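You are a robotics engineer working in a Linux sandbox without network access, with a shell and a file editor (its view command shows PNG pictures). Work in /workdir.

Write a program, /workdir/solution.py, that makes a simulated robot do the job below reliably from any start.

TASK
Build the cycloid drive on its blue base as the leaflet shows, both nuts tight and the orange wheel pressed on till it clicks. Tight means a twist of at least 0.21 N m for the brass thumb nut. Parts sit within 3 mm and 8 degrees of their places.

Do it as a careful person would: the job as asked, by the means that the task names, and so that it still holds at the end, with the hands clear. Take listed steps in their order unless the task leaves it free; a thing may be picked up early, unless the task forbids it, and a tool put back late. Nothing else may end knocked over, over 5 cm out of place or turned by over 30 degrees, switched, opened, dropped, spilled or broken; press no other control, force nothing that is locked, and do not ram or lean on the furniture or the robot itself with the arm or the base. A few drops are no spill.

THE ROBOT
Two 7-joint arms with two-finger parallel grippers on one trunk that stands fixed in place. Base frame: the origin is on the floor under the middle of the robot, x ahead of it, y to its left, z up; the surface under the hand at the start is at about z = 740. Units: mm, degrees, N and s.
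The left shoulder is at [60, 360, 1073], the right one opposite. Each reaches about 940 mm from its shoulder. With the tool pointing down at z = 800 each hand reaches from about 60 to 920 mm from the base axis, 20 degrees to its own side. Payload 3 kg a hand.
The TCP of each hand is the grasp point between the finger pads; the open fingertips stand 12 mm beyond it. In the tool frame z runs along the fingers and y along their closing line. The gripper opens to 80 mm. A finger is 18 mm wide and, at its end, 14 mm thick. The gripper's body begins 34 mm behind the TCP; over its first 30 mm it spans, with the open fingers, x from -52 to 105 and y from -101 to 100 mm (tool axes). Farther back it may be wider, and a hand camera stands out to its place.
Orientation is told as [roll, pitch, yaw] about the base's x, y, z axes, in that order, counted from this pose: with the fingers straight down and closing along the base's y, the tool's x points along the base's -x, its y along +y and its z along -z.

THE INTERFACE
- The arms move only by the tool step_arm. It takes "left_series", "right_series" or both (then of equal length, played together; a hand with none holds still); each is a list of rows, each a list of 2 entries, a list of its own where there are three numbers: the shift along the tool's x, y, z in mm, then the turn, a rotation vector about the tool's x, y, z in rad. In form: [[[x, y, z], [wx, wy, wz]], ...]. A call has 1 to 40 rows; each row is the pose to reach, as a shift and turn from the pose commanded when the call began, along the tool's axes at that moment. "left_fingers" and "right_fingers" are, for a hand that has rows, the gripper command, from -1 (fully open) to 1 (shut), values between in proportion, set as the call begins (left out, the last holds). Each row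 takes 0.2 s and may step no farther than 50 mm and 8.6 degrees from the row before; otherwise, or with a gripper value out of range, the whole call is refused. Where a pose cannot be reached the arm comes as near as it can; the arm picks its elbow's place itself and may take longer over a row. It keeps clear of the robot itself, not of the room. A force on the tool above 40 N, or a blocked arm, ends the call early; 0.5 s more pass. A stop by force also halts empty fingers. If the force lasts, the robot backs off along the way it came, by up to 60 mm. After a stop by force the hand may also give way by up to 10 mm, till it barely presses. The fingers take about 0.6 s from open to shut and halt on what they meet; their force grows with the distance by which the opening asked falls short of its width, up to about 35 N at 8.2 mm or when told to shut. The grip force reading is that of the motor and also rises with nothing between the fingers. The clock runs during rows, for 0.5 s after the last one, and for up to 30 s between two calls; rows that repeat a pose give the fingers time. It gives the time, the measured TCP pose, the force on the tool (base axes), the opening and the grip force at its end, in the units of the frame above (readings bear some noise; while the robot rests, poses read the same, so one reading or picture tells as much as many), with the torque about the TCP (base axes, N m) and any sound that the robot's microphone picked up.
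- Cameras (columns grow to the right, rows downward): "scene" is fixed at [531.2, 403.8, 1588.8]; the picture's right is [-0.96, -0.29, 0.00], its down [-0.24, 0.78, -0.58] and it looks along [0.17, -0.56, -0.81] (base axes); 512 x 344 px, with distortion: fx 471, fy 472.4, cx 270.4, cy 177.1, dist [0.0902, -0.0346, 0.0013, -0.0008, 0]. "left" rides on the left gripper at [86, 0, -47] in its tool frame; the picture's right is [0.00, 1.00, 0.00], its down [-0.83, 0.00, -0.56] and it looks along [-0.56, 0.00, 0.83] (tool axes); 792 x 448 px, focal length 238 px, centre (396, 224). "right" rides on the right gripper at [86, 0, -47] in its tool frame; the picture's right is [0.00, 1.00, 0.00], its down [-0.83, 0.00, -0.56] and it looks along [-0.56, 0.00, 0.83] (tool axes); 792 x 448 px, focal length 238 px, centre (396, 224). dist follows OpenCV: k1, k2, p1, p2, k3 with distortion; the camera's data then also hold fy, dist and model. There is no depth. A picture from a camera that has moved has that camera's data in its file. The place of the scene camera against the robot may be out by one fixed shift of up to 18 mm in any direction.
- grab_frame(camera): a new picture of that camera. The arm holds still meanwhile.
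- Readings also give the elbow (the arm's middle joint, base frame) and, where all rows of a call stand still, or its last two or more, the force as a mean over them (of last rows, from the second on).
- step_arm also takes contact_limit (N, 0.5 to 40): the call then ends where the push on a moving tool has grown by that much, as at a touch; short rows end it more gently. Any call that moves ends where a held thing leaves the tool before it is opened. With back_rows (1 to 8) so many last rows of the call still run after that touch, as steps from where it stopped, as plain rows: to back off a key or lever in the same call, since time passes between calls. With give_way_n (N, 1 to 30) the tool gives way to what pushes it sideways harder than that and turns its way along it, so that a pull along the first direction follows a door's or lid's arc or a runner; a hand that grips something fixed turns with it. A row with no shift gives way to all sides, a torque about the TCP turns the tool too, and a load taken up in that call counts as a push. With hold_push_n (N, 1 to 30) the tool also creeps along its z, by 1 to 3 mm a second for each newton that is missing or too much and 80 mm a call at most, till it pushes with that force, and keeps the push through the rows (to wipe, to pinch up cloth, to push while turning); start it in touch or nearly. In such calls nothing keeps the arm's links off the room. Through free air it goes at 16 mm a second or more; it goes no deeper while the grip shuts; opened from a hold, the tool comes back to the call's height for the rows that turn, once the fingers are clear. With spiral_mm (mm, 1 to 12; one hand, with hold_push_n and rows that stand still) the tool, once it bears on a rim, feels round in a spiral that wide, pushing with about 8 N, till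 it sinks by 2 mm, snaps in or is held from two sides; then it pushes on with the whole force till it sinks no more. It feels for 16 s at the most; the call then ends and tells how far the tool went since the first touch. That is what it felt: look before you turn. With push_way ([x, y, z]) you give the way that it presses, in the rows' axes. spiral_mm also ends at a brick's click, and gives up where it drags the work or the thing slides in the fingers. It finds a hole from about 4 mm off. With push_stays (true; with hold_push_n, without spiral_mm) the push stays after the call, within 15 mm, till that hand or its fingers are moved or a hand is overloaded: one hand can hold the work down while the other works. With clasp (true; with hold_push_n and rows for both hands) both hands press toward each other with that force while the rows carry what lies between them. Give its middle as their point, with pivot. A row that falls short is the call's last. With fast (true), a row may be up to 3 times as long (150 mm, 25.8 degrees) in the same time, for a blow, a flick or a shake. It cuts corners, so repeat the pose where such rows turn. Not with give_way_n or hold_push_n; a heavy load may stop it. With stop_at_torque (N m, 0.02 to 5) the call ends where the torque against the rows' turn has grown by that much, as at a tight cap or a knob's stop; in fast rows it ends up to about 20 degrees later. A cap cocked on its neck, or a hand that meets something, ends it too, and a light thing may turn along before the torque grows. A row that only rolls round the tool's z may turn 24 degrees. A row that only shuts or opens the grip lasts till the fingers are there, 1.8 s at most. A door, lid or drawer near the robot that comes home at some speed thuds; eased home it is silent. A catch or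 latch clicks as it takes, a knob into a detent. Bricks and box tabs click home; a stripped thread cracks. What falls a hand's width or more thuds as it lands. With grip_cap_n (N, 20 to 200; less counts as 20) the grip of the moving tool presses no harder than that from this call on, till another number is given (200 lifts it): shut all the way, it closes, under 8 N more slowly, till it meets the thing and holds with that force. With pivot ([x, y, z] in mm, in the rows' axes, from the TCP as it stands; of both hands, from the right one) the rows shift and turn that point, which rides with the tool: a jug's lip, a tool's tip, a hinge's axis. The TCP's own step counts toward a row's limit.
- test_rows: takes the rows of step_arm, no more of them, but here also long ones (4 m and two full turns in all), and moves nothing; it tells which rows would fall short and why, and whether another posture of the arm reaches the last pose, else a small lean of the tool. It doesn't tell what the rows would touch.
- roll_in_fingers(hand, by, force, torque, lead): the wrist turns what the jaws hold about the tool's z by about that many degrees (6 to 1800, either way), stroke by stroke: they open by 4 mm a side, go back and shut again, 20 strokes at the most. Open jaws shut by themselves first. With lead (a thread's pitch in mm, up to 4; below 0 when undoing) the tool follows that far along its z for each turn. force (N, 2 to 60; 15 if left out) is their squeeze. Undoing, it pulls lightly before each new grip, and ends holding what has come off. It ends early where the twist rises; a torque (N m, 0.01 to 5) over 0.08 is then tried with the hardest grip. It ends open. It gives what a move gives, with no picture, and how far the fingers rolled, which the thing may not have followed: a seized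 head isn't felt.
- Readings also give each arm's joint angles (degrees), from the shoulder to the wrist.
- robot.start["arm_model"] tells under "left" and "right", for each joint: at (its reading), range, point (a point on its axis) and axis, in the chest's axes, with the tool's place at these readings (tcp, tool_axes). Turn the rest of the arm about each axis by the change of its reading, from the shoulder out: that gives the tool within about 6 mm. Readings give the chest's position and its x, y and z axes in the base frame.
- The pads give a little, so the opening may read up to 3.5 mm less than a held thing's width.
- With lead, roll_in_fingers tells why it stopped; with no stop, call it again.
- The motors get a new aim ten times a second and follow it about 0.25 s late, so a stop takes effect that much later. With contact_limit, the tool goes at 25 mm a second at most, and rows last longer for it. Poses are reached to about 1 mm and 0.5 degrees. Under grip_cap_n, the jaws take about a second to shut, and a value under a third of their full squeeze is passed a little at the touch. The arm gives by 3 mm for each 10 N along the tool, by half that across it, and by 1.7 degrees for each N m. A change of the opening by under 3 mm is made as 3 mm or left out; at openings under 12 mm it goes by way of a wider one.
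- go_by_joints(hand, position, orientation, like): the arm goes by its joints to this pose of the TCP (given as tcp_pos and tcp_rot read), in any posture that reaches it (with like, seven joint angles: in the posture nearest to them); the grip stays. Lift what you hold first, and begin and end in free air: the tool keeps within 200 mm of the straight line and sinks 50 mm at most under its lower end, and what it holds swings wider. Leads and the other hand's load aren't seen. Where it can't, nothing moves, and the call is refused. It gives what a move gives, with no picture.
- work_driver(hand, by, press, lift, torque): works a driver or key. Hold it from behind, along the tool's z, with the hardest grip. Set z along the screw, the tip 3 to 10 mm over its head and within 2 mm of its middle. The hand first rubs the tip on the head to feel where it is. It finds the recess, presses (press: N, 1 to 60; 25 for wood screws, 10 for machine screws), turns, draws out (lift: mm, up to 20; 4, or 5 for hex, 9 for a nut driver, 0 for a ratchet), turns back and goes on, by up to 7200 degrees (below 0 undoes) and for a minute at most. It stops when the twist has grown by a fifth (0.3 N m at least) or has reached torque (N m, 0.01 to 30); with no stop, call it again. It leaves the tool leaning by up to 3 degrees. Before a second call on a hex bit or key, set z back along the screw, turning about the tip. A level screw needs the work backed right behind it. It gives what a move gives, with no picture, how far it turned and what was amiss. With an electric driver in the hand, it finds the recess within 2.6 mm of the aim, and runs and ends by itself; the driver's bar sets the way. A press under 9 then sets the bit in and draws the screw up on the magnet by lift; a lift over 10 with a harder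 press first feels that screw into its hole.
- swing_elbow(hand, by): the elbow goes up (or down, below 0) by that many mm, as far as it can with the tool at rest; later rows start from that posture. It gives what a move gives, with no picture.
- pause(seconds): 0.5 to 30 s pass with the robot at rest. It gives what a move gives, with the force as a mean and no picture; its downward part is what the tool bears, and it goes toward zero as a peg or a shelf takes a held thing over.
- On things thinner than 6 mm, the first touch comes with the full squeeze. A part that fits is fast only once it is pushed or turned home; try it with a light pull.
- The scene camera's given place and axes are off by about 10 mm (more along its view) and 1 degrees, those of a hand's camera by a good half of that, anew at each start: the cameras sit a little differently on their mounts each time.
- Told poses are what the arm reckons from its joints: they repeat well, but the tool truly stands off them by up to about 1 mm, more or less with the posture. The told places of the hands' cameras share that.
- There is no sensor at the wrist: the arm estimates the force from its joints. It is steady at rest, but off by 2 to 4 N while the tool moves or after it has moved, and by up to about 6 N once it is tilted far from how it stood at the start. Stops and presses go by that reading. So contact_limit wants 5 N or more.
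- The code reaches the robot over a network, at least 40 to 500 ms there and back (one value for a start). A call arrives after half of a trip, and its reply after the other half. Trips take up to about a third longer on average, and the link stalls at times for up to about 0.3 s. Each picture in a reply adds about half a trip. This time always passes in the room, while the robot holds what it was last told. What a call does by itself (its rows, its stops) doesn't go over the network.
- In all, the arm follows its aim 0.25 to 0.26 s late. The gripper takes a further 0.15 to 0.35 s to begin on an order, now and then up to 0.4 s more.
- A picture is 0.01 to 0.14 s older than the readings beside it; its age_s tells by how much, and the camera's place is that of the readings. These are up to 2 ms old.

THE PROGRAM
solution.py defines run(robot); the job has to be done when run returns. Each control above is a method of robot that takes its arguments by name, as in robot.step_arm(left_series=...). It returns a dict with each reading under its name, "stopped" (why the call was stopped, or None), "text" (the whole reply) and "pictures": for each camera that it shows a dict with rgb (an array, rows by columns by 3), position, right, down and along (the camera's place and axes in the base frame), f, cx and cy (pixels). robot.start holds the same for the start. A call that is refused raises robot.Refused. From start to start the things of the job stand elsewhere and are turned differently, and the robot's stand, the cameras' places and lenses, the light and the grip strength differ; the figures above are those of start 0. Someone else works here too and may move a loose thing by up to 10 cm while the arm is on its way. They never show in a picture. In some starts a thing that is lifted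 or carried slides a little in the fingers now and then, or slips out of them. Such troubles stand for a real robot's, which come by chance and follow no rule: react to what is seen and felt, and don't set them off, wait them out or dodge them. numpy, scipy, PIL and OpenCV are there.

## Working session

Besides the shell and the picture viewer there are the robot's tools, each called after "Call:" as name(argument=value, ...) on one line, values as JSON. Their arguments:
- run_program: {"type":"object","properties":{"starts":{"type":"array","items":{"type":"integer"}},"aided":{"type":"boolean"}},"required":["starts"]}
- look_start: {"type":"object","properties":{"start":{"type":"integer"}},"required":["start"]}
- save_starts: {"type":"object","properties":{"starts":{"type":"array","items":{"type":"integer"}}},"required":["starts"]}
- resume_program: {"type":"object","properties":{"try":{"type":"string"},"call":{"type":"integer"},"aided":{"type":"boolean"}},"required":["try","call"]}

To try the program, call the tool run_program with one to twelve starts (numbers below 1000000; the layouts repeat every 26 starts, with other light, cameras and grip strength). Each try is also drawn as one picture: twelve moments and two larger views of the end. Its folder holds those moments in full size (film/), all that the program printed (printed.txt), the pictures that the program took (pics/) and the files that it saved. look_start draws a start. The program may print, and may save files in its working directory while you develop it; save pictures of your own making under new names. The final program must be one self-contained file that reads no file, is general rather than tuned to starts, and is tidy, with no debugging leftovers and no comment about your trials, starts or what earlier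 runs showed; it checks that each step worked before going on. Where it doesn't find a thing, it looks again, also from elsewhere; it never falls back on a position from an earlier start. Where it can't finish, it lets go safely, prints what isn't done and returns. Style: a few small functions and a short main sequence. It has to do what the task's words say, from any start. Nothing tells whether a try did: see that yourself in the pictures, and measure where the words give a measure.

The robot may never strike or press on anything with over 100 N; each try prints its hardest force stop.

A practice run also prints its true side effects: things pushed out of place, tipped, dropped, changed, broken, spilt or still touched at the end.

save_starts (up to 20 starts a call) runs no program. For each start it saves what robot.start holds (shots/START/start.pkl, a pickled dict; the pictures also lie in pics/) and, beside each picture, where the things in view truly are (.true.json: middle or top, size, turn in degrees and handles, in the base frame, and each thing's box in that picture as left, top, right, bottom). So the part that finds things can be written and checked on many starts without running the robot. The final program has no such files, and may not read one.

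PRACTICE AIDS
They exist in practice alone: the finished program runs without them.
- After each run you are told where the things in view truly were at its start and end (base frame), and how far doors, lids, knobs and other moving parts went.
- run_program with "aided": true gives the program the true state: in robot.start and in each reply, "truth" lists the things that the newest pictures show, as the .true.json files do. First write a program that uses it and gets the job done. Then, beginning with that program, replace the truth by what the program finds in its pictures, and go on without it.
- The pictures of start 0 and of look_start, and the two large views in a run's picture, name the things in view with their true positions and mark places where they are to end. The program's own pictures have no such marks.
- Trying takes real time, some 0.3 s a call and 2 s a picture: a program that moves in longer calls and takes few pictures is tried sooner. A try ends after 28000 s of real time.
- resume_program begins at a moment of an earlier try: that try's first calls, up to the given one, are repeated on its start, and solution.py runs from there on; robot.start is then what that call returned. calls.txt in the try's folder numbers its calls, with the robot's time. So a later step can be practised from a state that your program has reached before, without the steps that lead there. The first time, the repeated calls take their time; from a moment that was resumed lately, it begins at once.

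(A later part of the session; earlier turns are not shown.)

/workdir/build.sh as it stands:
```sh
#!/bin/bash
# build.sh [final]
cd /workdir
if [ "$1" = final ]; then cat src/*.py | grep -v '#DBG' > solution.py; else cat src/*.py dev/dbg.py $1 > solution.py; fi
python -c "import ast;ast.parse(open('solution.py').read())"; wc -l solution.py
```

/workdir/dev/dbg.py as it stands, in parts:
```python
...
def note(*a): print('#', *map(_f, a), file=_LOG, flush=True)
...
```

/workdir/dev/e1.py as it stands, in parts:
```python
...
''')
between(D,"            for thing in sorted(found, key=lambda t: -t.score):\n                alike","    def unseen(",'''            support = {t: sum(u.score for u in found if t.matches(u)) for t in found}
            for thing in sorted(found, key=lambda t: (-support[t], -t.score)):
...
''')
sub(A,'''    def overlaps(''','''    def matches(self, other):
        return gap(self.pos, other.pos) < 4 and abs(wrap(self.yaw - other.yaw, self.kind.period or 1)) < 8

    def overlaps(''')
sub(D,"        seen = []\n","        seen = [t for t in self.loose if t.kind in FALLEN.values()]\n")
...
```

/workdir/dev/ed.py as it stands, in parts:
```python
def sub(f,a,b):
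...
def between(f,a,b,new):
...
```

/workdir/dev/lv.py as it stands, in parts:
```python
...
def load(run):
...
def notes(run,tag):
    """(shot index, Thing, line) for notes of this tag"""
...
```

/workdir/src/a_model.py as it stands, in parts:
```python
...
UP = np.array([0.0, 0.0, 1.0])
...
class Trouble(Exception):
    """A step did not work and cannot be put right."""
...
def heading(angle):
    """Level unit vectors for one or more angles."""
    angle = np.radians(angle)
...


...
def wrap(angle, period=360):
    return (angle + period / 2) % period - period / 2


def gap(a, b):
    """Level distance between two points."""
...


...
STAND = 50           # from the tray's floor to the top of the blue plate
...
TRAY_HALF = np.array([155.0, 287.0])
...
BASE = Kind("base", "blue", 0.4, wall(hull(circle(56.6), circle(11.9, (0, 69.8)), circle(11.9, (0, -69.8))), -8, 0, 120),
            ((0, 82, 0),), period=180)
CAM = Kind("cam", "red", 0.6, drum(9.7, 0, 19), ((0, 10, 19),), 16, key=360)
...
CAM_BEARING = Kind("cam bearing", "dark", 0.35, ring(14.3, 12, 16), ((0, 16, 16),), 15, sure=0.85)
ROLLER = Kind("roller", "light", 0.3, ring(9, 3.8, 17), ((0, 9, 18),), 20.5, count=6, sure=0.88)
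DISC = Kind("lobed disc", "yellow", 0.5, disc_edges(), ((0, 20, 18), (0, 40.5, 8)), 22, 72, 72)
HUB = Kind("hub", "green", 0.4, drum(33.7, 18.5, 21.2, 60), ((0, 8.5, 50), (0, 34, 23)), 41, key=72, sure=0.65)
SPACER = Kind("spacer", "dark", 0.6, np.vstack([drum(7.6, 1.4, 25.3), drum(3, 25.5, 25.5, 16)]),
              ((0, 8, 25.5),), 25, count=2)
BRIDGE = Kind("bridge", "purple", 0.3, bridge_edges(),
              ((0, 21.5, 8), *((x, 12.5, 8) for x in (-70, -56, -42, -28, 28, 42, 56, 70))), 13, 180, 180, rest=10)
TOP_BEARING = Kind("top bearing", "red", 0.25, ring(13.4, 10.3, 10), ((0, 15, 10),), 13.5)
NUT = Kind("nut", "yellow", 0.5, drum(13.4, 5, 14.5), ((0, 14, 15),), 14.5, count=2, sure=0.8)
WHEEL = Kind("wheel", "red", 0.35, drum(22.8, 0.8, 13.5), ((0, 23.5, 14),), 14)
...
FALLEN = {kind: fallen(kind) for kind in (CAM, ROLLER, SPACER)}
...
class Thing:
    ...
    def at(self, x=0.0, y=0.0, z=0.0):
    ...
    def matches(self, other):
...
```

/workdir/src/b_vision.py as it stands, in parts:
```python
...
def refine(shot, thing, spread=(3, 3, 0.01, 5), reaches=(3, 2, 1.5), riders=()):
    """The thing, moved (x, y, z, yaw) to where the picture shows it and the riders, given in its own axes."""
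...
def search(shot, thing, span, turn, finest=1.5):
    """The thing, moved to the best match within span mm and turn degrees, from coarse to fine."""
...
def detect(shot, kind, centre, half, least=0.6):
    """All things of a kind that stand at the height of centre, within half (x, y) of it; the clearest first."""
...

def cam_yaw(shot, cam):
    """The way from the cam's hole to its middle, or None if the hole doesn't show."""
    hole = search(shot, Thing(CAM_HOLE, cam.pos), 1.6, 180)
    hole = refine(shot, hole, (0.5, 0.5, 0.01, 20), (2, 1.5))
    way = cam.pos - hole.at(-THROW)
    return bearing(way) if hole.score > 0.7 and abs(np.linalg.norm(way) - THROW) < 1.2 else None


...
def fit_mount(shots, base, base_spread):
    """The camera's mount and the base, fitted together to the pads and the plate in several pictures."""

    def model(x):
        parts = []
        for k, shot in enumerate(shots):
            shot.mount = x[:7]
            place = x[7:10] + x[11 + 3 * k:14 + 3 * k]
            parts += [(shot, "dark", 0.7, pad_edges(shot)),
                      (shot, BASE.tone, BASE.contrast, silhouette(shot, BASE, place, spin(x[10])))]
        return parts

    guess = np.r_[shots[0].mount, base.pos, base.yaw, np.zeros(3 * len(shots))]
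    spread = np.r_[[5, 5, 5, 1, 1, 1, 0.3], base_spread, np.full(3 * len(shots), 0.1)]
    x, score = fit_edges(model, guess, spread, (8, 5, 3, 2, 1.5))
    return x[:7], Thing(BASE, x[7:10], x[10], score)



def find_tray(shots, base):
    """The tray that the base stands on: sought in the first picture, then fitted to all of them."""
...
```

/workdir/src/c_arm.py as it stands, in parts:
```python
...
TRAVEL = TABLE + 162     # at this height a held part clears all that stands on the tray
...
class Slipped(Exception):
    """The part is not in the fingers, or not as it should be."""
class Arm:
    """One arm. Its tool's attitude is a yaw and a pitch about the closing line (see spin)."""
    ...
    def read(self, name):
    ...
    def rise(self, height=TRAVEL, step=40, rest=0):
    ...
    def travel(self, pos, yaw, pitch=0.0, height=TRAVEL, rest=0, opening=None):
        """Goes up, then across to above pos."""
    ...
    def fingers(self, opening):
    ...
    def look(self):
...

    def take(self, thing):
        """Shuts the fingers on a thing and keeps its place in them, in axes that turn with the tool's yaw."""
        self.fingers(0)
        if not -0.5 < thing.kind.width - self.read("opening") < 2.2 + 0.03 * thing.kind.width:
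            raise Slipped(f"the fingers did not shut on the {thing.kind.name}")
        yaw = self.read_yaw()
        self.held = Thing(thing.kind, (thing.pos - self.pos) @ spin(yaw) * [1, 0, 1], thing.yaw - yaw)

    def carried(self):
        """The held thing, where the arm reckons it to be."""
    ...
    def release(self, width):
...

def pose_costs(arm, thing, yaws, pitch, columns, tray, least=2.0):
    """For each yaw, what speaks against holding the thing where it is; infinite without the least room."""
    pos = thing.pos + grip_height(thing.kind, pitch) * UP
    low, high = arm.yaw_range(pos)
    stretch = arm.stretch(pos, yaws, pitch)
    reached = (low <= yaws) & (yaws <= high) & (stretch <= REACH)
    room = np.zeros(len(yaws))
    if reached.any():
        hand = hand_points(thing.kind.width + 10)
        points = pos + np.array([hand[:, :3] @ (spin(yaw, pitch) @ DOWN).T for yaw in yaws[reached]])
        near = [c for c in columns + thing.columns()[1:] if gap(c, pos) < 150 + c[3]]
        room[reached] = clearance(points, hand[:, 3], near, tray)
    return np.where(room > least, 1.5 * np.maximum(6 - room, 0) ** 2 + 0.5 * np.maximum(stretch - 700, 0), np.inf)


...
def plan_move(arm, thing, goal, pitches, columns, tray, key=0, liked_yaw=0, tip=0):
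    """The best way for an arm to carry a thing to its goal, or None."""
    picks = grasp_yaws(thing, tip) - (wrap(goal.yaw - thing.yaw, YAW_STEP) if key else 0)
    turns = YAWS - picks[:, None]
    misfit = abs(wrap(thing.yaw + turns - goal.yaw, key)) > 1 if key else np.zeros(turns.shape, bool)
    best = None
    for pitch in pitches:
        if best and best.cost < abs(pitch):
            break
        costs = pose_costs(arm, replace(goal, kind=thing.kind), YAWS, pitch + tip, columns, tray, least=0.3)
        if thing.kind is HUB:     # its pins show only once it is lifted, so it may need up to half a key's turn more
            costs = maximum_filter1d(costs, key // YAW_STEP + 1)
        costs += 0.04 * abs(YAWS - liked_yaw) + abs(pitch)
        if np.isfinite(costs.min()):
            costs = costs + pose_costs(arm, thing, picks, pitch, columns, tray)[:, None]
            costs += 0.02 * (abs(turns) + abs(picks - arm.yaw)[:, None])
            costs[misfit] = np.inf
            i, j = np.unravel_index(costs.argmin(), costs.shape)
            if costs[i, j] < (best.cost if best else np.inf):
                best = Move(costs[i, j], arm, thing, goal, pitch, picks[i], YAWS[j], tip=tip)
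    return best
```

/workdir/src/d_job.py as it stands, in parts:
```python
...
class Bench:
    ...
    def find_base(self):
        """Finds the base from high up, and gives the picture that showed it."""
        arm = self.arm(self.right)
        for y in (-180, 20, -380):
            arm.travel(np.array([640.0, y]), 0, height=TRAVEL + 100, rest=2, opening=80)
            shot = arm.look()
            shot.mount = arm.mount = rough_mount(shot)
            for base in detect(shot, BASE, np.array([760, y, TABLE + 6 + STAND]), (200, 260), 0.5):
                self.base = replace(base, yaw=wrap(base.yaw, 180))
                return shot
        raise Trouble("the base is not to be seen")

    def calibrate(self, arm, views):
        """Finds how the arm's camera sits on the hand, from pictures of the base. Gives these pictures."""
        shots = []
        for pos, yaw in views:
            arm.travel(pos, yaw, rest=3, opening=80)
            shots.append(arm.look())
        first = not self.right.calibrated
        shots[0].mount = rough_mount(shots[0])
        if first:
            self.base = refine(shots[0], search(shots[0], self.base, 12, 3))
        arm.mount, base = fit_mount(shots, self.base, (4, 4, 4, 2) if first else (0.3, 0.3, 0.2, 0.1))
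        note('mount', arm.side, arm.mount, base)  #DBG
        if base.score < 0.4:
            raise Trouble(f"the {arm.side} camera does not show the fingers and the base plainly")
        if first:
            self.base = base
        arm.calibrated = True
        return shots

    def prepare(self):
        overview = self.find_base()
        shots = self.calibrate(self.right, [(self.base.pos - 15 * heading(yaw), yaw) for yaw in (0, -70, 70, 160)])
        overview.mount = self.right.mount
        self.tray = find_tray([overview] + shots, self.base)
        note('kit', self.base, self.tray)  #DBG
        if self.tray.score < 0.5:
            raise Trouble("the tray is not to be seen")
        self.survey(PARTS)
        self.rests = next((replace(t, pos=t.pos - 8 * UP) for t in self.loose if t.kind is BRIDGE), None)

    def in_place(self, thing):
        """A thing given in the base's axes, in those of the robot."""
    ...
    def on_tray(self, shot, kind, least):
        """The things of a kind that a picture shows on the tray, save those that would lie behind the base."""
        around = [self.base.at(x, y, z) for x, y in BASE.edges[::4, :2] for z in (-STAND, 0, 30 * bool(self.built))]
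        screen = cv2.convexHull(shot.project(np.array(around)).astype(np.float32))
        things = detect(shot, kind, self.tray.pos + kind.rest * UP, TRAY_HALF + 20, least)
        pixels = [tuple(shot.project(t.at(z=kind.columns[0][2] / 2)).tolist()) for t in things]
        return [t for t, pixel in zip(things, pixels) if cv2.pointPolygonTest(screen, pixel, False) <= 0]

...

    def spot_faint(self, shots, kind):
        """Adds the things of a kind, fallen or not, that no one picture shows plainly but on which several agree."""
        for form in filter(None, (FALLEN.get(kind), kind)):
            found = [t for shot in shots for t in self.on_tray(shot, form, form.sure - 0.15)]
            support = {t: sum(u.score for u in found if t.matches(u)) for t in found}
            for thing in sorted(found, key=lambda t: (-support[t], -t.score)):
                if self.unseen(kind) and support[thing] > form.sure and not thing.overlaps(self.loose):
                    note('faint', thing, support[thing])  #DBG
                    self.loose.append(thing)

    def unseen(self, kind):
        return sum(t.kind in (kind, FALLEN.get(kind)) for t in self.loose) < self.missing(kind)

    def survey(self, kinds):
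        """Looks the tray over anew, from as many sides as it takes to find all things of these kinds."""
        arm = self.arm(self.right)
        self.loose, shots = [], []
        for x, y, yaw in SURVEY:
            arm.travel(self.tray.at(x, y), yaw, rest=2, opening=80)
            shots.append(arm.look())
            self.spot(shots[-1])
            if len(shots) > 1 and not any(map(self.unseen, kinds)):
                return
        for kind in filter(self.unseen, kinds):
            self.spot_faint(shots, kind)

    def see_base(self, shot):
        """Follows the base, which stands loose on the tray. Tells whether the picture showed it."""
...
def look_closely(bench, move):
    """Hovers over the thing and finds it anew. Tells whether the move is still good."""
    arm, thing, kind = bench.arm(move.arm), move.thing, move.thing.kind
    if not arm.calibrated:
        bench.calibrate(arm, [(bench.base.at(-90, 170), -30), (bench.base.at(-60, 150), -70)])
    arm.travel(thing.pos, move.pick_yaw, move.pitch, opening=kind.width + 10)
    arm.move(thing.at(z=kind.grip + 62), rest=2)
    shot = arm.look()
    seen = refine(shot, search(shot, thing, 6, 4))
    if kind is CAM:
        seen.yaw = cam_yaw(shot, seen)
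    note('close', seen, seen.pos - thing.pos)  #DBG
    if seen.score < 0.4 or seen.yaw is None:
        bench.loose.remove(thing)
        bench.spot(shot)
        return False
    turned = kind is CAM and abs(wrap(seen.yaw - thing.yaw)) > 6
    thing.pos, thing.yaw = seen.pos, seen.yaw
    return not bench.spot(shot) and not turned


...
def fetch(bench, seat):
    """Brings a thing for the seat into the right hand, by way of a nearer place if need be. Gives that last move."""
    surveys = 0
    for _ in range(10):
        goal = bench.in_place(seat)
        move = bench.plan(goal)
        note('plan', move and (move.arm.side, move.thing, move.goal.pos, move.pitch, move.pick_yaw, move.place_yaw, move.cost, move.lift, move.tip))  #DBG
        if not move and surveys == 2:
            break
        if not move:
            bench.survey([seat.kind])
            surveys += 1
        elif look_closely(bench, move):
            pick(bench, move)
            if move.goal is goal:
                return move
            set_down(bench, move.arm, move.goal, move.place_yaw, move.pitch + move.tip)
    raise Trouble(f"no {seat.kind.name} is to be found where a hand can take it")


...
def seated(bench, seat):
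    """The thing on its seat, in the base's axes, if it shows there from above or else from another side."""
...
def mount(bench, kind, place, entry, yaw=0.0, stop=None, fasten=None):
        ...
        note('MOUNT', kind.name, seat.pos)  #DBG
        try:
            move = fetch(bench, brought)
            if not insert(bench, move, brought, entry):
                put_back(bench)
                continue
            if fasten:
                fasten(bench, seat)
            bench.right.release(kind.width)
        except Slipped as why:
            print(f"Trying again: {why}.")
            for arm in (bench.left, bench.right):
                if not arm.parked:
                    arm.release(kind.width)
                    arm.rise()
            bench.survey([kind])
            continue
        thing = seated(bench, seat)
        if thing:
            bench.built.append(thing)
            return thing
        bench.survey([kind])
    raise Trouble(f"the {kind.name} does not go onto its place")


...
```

View /workdir/runs/024_start76/film.png

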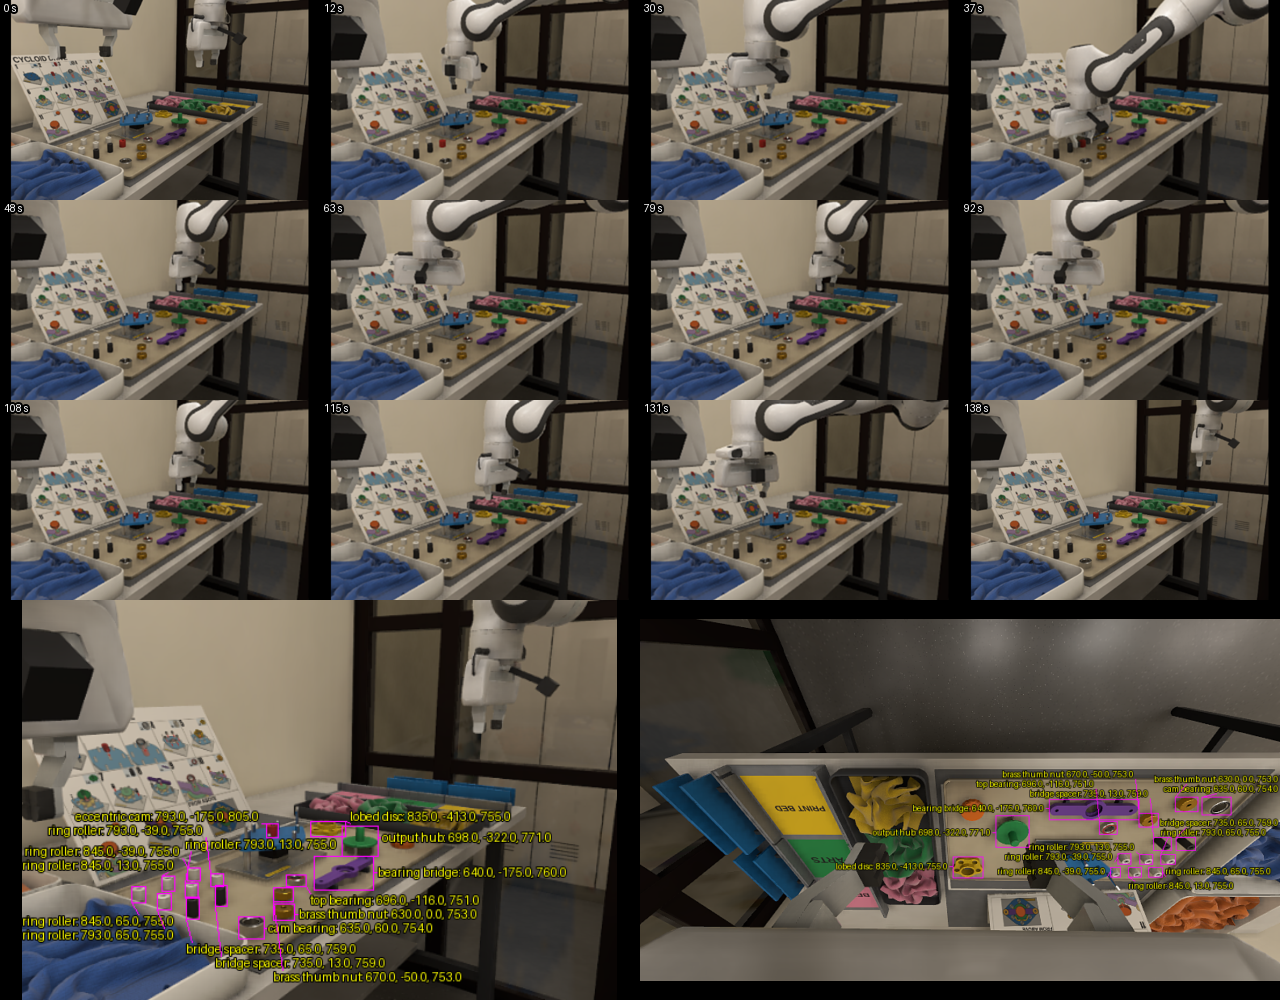

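```bash
cd /workdir; cat dev/lv.py; cat dev/ed.py; ls dev; cat dev/x4.py | head -80
```

```text
import pickle,glob,time
exec(''.join(open(f).read() for f in sorted(glob.glob('/workdir/src/[a-c]_*.py'))))
from PIL import Image
np.set_printoptions(precision=2,suppress=True,linewidth=200)
STARTS=[0,1,3,4,5,6,8,10,12,17,23,24]
def old(path,mount=np.zeros(7)):
    d=pickle.load(open(path+'.pkl','rb')); s=Shot(d['pic'],d['tcp'],d['R'],d.get('open',80.),mount); s.truth=d.get('truth'); s.raw=d['pic']['rgb']; return s
def draw(shot,pts,box=None,sc=2,col=(255,0,0)):
    im=cv2.resize(shot.raw,None,fx=sc,fy=sc,interpolation=cv2.INTER_CUBIC)
    for p in shot.project(pts): cv2.circle(im,tuple(np.round((p+.5)*sc-.5).astype(int).tolist()),1,col,-1) if sc>2 else cv2.circle(im,tuple(np.round((p+.5)*sc-.5).astype(int).tolist()),0,col,-1)
    if box is not None:
        x,y,w,h=box; x=int(np.clip(x,0,792-w)); y=int(np.clip(y,0,448-h)); im=im[int(y*sc):int(y*sc)+int(h*sc),int(x*sc):int(x*sc)+int(w*sc)]
    return im
def montage(ims,cols,out='/workdir/pics/a.png'):
    ims=list(ims)
    while len(ims)%cols: ims.append(np.zeros_like(ims[0]))
    Image.fromarray(np.vstack([np.hstack(ims[i:i+cols]) for i in range(0,len(ims),cols)])).save(out)
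NAMES={'ring roller':ROLLER,'bridge spacer':SPACER,'eccentric cam':CAM,'cam bearing':CAM_BEARING,'lobed disc':DISC,'output hub':HUB,'bearing bridge':BRIDGE,'top bearing':TOP_BEARING,'brass thumb nut':NUT,'output wheel':WHEEL}
def truth(layout):
    import json
    T=[]
    for f in glob.glob(f'/workdir/shots/{layout}/pics/*.true.json')+glob.glob(f'/workdir/shots/{layout}/*.true.json'):
        j=json.load(open(f)); T+=j if isinstance(j,list) else j['things']
    for f in glob.glob(f'/workdir/runs/007_start{layout}/*v*.pkl'): T+=pickle.load(open(f,'rb'))['truth']
    out={}
    for t in T:
        if t['name'] in NAMES: out[(t['name'],*t['centre'][:2])]=Thing(NAMES[t['name']],np.array([*t['centre'][:2],746.+NAMES[t['name']].rest]),t['yaw']-90.*(t['name']!='bearing bridge'))
    return list(out.values())
def overlay(v,t,size=100,sc=3.2,rot=None):
    k=t.kind; e=silhouette(v,k,t.pos,spin(t.yaw) if rot is None else rot); px,st,cl=find_edges(v,k.tone,k.contrast,e,1.5); p0=v.project(e[0])
    c=p0.mean(0); x=int(np.clip(c[0]-size/2,0,792-size)); y=int(np.clip(c[1]-size/2,0,448-size)); sc=320/size
    im=cv2.resize(v.raw[y:y+size,x:x+size],(320,320),interpolation=cv2.INTER_CUBIC)
    for p,c_ in zip(p0,cl): cv2.circle(im,tuple(np.round((p-[x,y]+.5)*sc-.5).astype(int).tolist()),1,(0,255,255) if c_>.8 else (255,0,255) if c_>.4 else (255,0,0),-1)
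    cv2.putText(im,f'{t.score:.2f}',(4,14),0,.5,(255,255,255)); return im
def load(run):
    import json
    run=run if run.startswith('runs') else 'runs/'+run
    S=pickle.load(open(run+'/shots.pkl','rb')); F=[f for f in sorted(glob.glob(run+'/pics/*.png'),key=lambda f:int(f.split('/')[-1].split('_')[0])) if '/000_' not in f]; F=F[len(F)-len(S):]
    class Lazy:
        def __len__(self): return len(S)
        def __getitem__(self,i):
            d=S[i]; j=json.load(open(F[i][:-3]+'json')); j['rgb']=np.array(Image.open(F[i]).convert('RGB'))
            s=Shot(j,d['pos'],d['rot'],d['opening'],d['mount']); s.raw=j['rgb']; s.d=d; s.truth=d['truth']; return s
    L=Lazy(); L.S=S; return L
KIND={k.name:k for k in PARTS}
import re
def notes(run,tag):
    """(shot index, Thing, line) for notes of this tag"""
    out=[]; i=None
    for l in open(f'runs/{run}/log.txt'):
        w=l.split()
        if len(w)>2 and w[1]=='shot': i=int(w[2])
        elif l.startswith('# '+tag):
            m=re.search(r'<([^\[]*) \[([^\]]*)\] (\S+) s(\S+)>',l)
            out.append((i,Thing({**KIND,'base':BASE,'tray':TRAY}[m[1]],np.array(m[2].split(),float),0. if m[3]=='None' else float(m[3]),float(m[4])),l))
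    return out
def sub(f,a,b):
    s=open(f).read(); assert s.count(a)==1,(f,a,s.count(a)); open(f,'w').write(s.replace(a,b))
def between(f,a,b,new):
    s=open(f).read(); i=s.index(a); j=s.index(b,i+1) if b else len(s); open(f,'w').write(s[:i]+new+s[j:])
A,B,C,D=('/workdir/src/'+n for n in ('a_model.py','b_vision.py','c_arm.py','d_job.py'))
ba0.pkl
cal12.pkl
dbg.py
e1.py
ed.py
geo.py
ins.py
lib0.py
lib1.py
lv.py
nuts.py
show.py
sp.py
sum.py
t1.py
t10.py
t11.py
t12.py
t13.py
t14.py
t15.py
t16.py
t17.py
t18.py
t19.py
t2.py
t20.py
t21.py
t22.py
t23.py
t24.py
t25.py
t26.py
t27.py
t28.py
t29.py
t3.py
t30.py
t31.py
t32.py
t33.py
t34.py
t35.pkl
t35.py
t36.py
t37.py
t38.py
t39.py
t4.py
t40.py
t41.py
t42.py
t5.py
t6.py
t7.py
t8.py
t9.py
t9b.py
tri.py
vis.py
x1.py
x2.py
x3.py
x4.py

def build(bench):
    global plan_move
    bench.prepare(); pm = plan_move; rng = np.random.default_rng(int(abs(bench.base.pos[0] * 1000)))
    NM = {CAM: 'eccentric cam', ROLLER: 'ring roller', SPACER: 'bridge spacer'}
    def tell(tag, kind): note(tag, kind.name, [(x['centre'], x['tilt'], x['yaw']) for x in _N[1] if x['name'] == NM[kind] and (x['tilt'] > 5)])
    for kind in (CAM, SPACER, ROLLER):
        seat = bench.in_place(Thing(kind, np.array([-46., 0, 0])))
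        for tip in (0, 0, 72, -72, 72, -72):
            t = min((t for t in bench.loose if t.kind is kind), key=lambda t: bench.right.stretch(t.pos)); liked = rng.uniform(-90, 150)
            plan_move = lambda *a, **k: pm(*a, **{**k, 'liked_yaw': liked, 'key': 0}) if k else pm(*a)
            move = bench.plan_relay(t, seat, bench.columns(t), tip=72) or bench.plan_relay(t, seat, bench.columns(t), tip=-72) or bench.plan_relay(t, seat, bench.columns(t))
            plan_move = pm
            if move and look_closely(bench, move):
                pick(bench, move); set_down(bench, move.arm, move.goal, move.place_yaw, move.pitch + move.tip)
                if move.tip: break
        for _ in range(4):
            bench.survey([kind]); tell('STATE', kind)
            f = [t for t in bench.loose if t.kind is FALLEN[kind]]
            if not f: break
            c = bench.columns(f[0]); move = bench.plan_relay(f[0], seat, c, tip=72) or bench.plan_relay(f[0], seat, c, tip=-72) or bench.plan_relay(f[0], seat, c)
            note('plan', move and (move.arm.side, move.thing, move.goal.pos, move.pitch, move.pick_yaw, move.place_yaw, move.cost, move.lift, move.tip))
            if not move: break
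            try:
                if look_closely(bench, move):
                    pick(bench, move); set_down(bench, move.arm, move.goal, move.place_yaw, move.pitch + move.tip)
            except Slipped as why:
                note('SLIPPED', why); move.arm.release(kind.width); move.arm.rise()
```

```bash
cd /workdir; cat dev/t37.py; python dev/t37.py 2>&1 | cut -c1-170 | tail -40
```

```text
exec(open('/workdir/dev/lv.py').read())
for f in sorted(glob.glob('runs/01[5-7]*/shots.pkl')+glob.glob('runs/02[2-9]*/shots.pkl')):
    S=pickle.load(open(f,'rb')); run=f.split('/')[1]; log=open(f'runs/{run}/log.txt').read()
    goals=[np.array(m.split(),float) for m in re.findall(r'# plan .*> \[([^\]]*)\]',log)]
    seen=[]
    for i,d in enumerate(S):
        for x in d['truth'] or []:
            if x['name'] in NAMES and x['centre'][2]<775:
                if not any(n==x['name'] and gap(c,x['centre'])<12 for n,c in seen):
                    old=[c for n,c in seen if n==x['name']]
                    if i>6 and old and not any(gap(g,x['centre'])<10 for g in goals):
                        c=min(old,key=lambda c:gap(c,x['centre'])); y0=round(goals[0][1]/25)*25
                        print(run,i,x['name'],np.array(c[:2])-[0,y0],'->',np.array(x['centre'][:2])-[0,y0],round(gap(c,x['centre'])),x['tilt'])
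                    seen.append((x['name'],x['centre']))
016_start0 27 ring roller [723. 148.] -> [637. 238.] 124 0
016_start0 60 top bearing [ 600. -116.] -> [608. -70.] 47 180
016_start3 40 output hub [ 717. -200.] -> [ 641. -143.] 95 0
016_start4 34 ring roller [793. 240.] -> [813. 221.] 28 0
016_start4 35 ring roller [793. 240.] -> [779. 256.] 21 0
016_start8 16 ring roller [793. 136.] -> [746. 137.] 47 0
016_start8 17 ring roller [746. 137.] -> [727. 114.] 30 0
017_start11 11 cam bearing [635. 235.] -> [680. 206.] 54 0
017_start13 12 eccentric cam [735. 136.] -> [693. 179.] 60 1
017_start13 13 eccentric cam [693. 179.] -> [678. 192.] 20 0
017_start14 30 ring roller [793. 188.] -> [776. 184.] 17 0
017_start19 20 ring roller [793. 136.] -> [793. 154.] 18 0
017_start2 14 ring roller [793. 136.] -> [726. 150.] 68 0
017_start21 30 ring roller [793. 240.] -> [762. 233.] 32 0
017_start7 16 ring roller [793. 136.] -> [807. 140.] 15 0
022_start32 7 eccentric cam [735. 136.] -> [668. 175.] 78 0
022_start37 38 lobed disc [ 818. -201.] -> [ 838. -153.] 52 0
022_start38 14 ring roller [793. 136.] -> [713. 114.] 83 0
022_start51 7 eccentric cam [735. 136.] -> [681. 165.] 61 0
023_start0 19 bridge spacer [735.  63.] -> [708.  63.] 27 90
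023_start0 32 ring roller [793.  11.] -> [719. -28.] 84 90
023_start11 19 bridge spacer [735.  63.] -> [717.  78.] 23 90
023_start11 32 ring roller [793.  63.] -> [746.  59.] 47 90
023_start7 8 eccentric cam [735.  61.] -> [711.  16.] 51 90
023_start7 41 bridge spacer [735. 113.] -> [603.  59.] 143 90
023_start7 53 ring roller [793.  61.] -> [726.  25.] 76 180
023_start8 41 bridge spacer [735.  63.] -> [745.  73.] 14 90
024_start54 20 ring roller [793. 188.] -> [815. 174.] 26 0
024_start67 7 eccentric cam [735. 136.] -> [706. 179.] 52 0
024_start70 23 ring roller [793. 136.] -> [785. 155.] 21 0
024_start75 16 ring roller [793. 136.] -> [735. 110.] 64 0
```

```bash
cd /workdir; cat > dev/t43.py <<'EOF'
exec(open('dev/lv.py').read())
import sys,collections
res=collections.defaultdict(list)
for run in sorted(glob.glob('runs/024_*')):
    r=run[5:]; L=load(r); N=notes(r,'seated')
    for (i0,t0,_),(i1,t1,l) in zip(N,N[1:]):
        if t0.kind is t1.kind and gap(t0.pos,t1.pos)<5: continue
        k=t1.kind; v=L[i0]
        s=refine(v,t1,(1.5,1.5,.2,4) if k in (CAM,CAM_BEARING,DISC) else (.3,.3,2,2))
        res[k.name].append((round(s.score,2),round(t1.score,2)))
for k,v in res.items(): v=np.array(v); print(k,'empty max',np.sort(v[:,0])[-3:],'present min',np.sort(v[:,1])[:4])
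EOF
python dev/t43.py
```

```text
cam bearing empty max [0.25 0.26 0.27] present min [0.99 1.   1.   1.  ]
roller empty max [0.25 0.29 0.4 ] present min [0.72 0.72 0.75 0.76]
lobed disc empty max [0.04 0.04 0.04] present min [0.78 0.81 0.81 0.84]
hub empty max [0.07 0.08 0.1 ] present min [0.91 0.92 0.93 0.93]
spacer empty max [0.18 0.2  0.22] present min [0.46 0.46 0.48 0.49]
bridge empty max [0.07 0.08 0.08] present min [0.91 0.93 0.93 0.93]
top bearing empty max [0.2  0.21 0.22] present min [0.62 0.63 0.69 0.72]
nut empty max [0.1 0.1 0.1] present min [0.9  0.91 0.91 0.92]
wheel empty max [0.06 0.13 0.17] present min [0.86 0.86 0.89 0.9 ]
```

```bash
cd /workdir; cp -r src src_024; cat > dev/e2.py <<'EOF'
exec(open('dev/ed.py').read())
sub(A,'''    def matches(self, other):
        return gap(self.pos, other.pos) < 4 and abs(wrap(self.yaw - other.yaw, self.kind.period or 1)) < 8
''','''    def matches(self, other):
        level = abs(self.pos[2] - other.pos[2]) < 1
        return level and gap(self.pos, other.pos) < 4 and abs(wrap(self.yaw - other.yaw, self.kind.period or 1)) < 8
''')
sub(B,'''def cam_yaw(shot, cam):''','''def agreed(found, least):
    """Of the things found in several pictures, those on which these agree, the best borne out first."""
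    support = {t: sum(u.score * (1 - gap(t.pos, u.pos) / 20) for u in found if t.matches(u)) for t in found}
    note('agreed', *[(t, support[t]) for t in sorted(found, key=lambda t: -support[t])[:3]]) if found else None  #DBG
    return sorted((t for t in found if support[t] > least), key=lambda t: -support[t])


def cam_yaw(shot, cam):''')
sub(B,'''    return x[:7], Thing(BASE, x[7:10], x[10], score)



''','''    return x[:7], Thing(BASE, x[7:10], x[10], score)


''')
sub(C,'''    def take(self, thing):''','''    def look_from(self, pos, yaw, height=TRAVEL):
        self.travel(pos, yaw, height=height, rest=3, opening=80)
        return self.look()

    def take(self, thing):''')
sub(C,'''def pose_costs(arm, thing, yaws, pitch, columns, tray, least=2.0):
    """For each yaw, what speaks against holding the thing where it is; infinite without the least room."""
''','''def pose_costs(arm, thing, yaws, pitch, columns, tray):
    """For each yaw, what speaks against holding the thing where it is; infinite without the least room."""
    least = 0.3 if thing.pos[2] > tray.pos[2] + STAND / 2 else 2.0
''')
sub(C,'''YAWS, pitch + tip, columns, tray, least=0.3)''','''YAWS, pitch + tip, columns, tray)''')
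sub(D,'''            arm.travel(np.array([640.0, y]), 0, height=TRAVEL + 100, rest=2, opening=80)
            shot = arm.look()
''','''            shot = arm.look_from(np.array([640.0, y]), 0, TRAVEL + 100)
''')
sub(D,'''    def calibrate(self, arm, views):
        """Finds how the arm's camera sits on the hand, from pictures of the base. Gives these pictures."""
        shots = []
        for pos, yaw in views:
            arm.travel(pos, yaw, rest=3, opening=80)
            shots.append(arm.look())
        first''','''    def look_round_base(self):
        return [self.right.look_from(self.base.pos - 15 * heading(yaw), yaw) for yaw in (0, -70, 70, 160)]

    def calibrate(self, arm, shots):
        """Finds how the arm's camera sits on the hand, from pictures of the base."""
        first''')
sub(D,'''        arm.calibrated = True
        return shots
''','''        arm.calibrated = True
''')
sub(D,'''        overview = self.find_base()
        shots = self.calibrate(self.right, [(self.base.pos - 15 * heading(yaw), yaw) for yaw in (0, -70, 70, 160)])
''','''        overview, shots = self.find_base(), self.look_round_base()
        self.calibrate(self.right, shots)
''')
sub(D,'''        bench.calibrate(arm, [(bench.base.at(-90, 170), -30), (bench.base.at(-60, 150), -70)])
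''','''        bench.calibrate(arm, [arm.look_from(bench.base.at(-90, 170), -30), arm.look_from(bench.base.at(-60, 150), -70)])
''')
sub(D,'''        things = detect(shot, kind, self.tray.pos + kind.rest * UP, TRAY_HALF + 20, least)
''','''        things = [t for z in {0, kind.rest} for t in detect(shot, kind, self.tray.at(z=z), TRAY_HALF + 20, least)]
        things.sort(key=lambda t: -t.score)
''')
between(D,'    def spot_faint(','    def unseen(','''    def spot_faint(self, shots, kind):
        """Adds the things of a kind, fallen or not, that no one picture shows plainly but on which several agree."""
        for form in filter(None, (FALLEN.get(kind), kind)):
            for thing in agreed([t for shot in shots for t in self.on_tray(shot, form, form.sure - 0.15)], form.sure):
                if self.unseen(kind) and not thing.overlaps(self.loose):
                    note('faint', thing)  #DBG
                    self.loose.append(thing)

    def spot_dropped(self, kind):
        """Looks at the base from all sides, and adds a thing of this kind that has dropped onto it."""
        shots = self.look_round_base()
        self.see_base(shots[0])
        mounted = [self.in_place(t) for t in self.built if t.kind is kind]
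        found = [t for shot, form, z in product(shots, filter(None, (kind, FALLEN.get(kind))), range(0, 54, 3))
                 for t in detect(shot, form, self.base.at(z=z), (90, 90), 0.5) if not t.overlaps(mounted)]
        self.loose += agreed(found, 1.2)[:1]

''')
sub(A,'''        level = abs(self.pos[2] - other.pos[2]) < 1
        return level and''','''        alike = self.kind is other.kind and abs(self.pos[2] - other.pos[2]) < 1
        return alike and''')
sub(D,'''            arm.travel(self.tray.at(x, y), yaw, rest=2, opening=80)
            shots.append(arm.look())
''','''            shots.append(arm.look_from(self.tray.at(x, y), yaw))
''')
sub(D,'''            bench.survey([seat.kind])
            surveys += 1
''','''            bench.survey([seat.kind])
            if bench.unseen(seat.kind):
                bench.spot_dropped(seat.kind)
            surveys += 1
''')
between(D,'''            bench.right.release(kind.width)
        except Slipped''','''    raise Trouble(f"the {kind.name} does not go onto''','''            bench.right.release(kind.width)
            thing = seated(bench, seat) or (seat if fasten else None)
        except Slipped as why:
            print(f"Trying again: {why}.")
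            for arm in (bench.left, bench.right):
                if not arm.parked:
                    arm.release(kind.width)
                    arm.rise()
            over_seat = gap(bench.right.pos, bench.in_place(seat).pos) < 20
            thing = seated(bench, seat) if over_seat and not fasten else None
        if thing:
            bench.built.append(thing)
            return thing
        bench.loose = []
''')
EOF
python dev/e2.py; grep -n "def note" dev/lv.py || echo "def note(*a): pass" >> dev/lv.py
cat > dev/t44.py <<'EOF'
exec(open('dev/lv.py').read())
for run in sorted(glob.glob('runs/024_*')):
    r=run[5:]; L=load(r); m=re.search(r'<tray \[([^\]]*)\] (\S+)',open(run+'/log.txt').read()); tp=np.array(m[1].split(),float); out=[]
    for i in range(5,len(L.S),3):
        if L.S[i]['tag'] not in('survey','look_closely') or len(out)>5: continue
        v=L[i]; a=[max([t.score for t in detect(v,BRIDGE,tp+z*UP,TRAY_HALF+20,.5)],default=0) for z in (0,10)]
        if max(a)>.7: out.append(f'{a[0]:.2f}/{a[1]:.2f}')
    print(r,*out)
EOF
python dev/t44.py
```

```text
47:def notes(run,tag):
024_start52 0.67/0.96 0.00/0.90
024_start53 0.67/0.97 0.00/0.82 0.00/0.98
024_start54 0.69/0.95 0.68/0.97
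024_start56 0.64/0.96 0.51/0.80 0.00/0.95
024_start60 0.58/0.94 0.00/0.93
024_start62 0.63/0.93 0.00/0.73
024_start67 0.70/0.96 0.00/0.88 0.55/0.85
024_start69 0.73/0.95 0.54/0.97
024_start70 0.64/0.92 0.61/0.94 0.00/0.87
024_start71 0.61/0.95
024_start75 0.64/0.95 0.00/0.82
024_start76 0.67/0.95 0.63/1.00 0.68/0.98 0.56/0.93 0.70/0.94 0.53/0.92
```

```bash
cd /workdir; echo "def note(*a): pass" >> dev/lv.py
cat > dev/x5.py <<'EOF'


# ---- forced drops
_mount, _move, _D = mount, Arm.move, dict(mode=None, n=0, rng=None, tell=None)
_NM = {CAM: 'eccentric cam', ROLLER: 'ring roller', SPACER: 'bridge spacer', CAM_BEARING: 'cam bearing', DISC: 'lobed disc', HUB: 'output hub', BRIDGE: 'bearing bridge', TOP_BEARING: 'top bearing', NUT: 'brass thumb nut', WHEEL: 'output wheel'}
def mount(bench, kind, place, *a, **k):
    if _D['rng'] is None:
        _D['rng'] = np.random.default_rng(int(abs(bench.base.pos[0] * 1000))); _D['first'] = _D['rng'].choice([0, 0, 4, 8, 8, 10, 12, 13])
    rng = _D['rng']
    _D['mode'] = rng.choice(['descent', 'travel']) if _D['n'] >= _D['first'] and rng.random() < (0.3 if kind is ROLLER else 0.7) else None
    _D['n'] += 1; _D['seat'] = bench.base.at(*place)
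    return _mount(bench, kind, place, *a, **k)
def move(self, pos=None, yaw=None, pitch=None, *a, **k):
    who = _sys._getframe(1).f_code.co_name; mode, rng = _D['mode'], _D['rng']
    if mode and self.held and pos is not None and gap(pos, _D['seat']) < 15 and who == ('insert' if mode == 'descent' else 'travel'):
        d = np.linalg.norm(pos - self.aim)
        f = rng.uniform(0.1, 1) if mode == 'descent' else max(1 - rng.uniform(0, 60) / d, 0)
        y = self.yaw if yaw is None else self.yaw + f * (yaw - self.yaw)
        _move(self, self.aim + f * (pos - self.aim), y, pitch, *a, **k)
        kind = self.held.kind; note('DROP', kind.name, mode, self.carried().pos - _D['seat']); _D['mode'] = None; _D['tell'] = kind
        self.held = None; self.fingers(kind.width + 12); self.robot.pause(seconds=1); _N[0] += 1
        self.look(); note('LIES', [(np.round(np.array(x['centre']) - _D['seat']).tolist(), x['tilt']) for x in _N[1] if x['name'] == _NM[kind] and (x['centre'][2] > 780 and gap(x['centre'], _D['seat']) < 60 or x['tilt'] > 3 or kind.count == 1)])
        raise Slipped('forced')
    return _move(self, pos, yaw, pitch, *a, **k)
Arm.move = move
EOF
./build.sh dev/x5.py; python - <<'EOF'
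import ast,subprocess
print(subprocess.run('cat src/*.py | grep -v "#DBG" > /tmp/f.py; python -m pyflakes /tmp/f.py; awk "length>120" /tmp/f.py',shell=True,capture_output=True,text=True))
EOF
```

```text
1208 solution.py
CompletedProcess(args='cat src/*.py | grep -v "#DBG" > /tmp/f.py; python -m pyflakes /tmp/f.py; awk "length>120" /tmp/f.py', returncode=0, stdout='BASE = Kind("base", "blue", 0.4, wall(hull(circle(56.6), circle(11.9, (0, 69.8)), circle(11.9, (0, -69.8))), -8, 0, 120),\n', stderr='
python3.13: No module named pyflakes\n')
```

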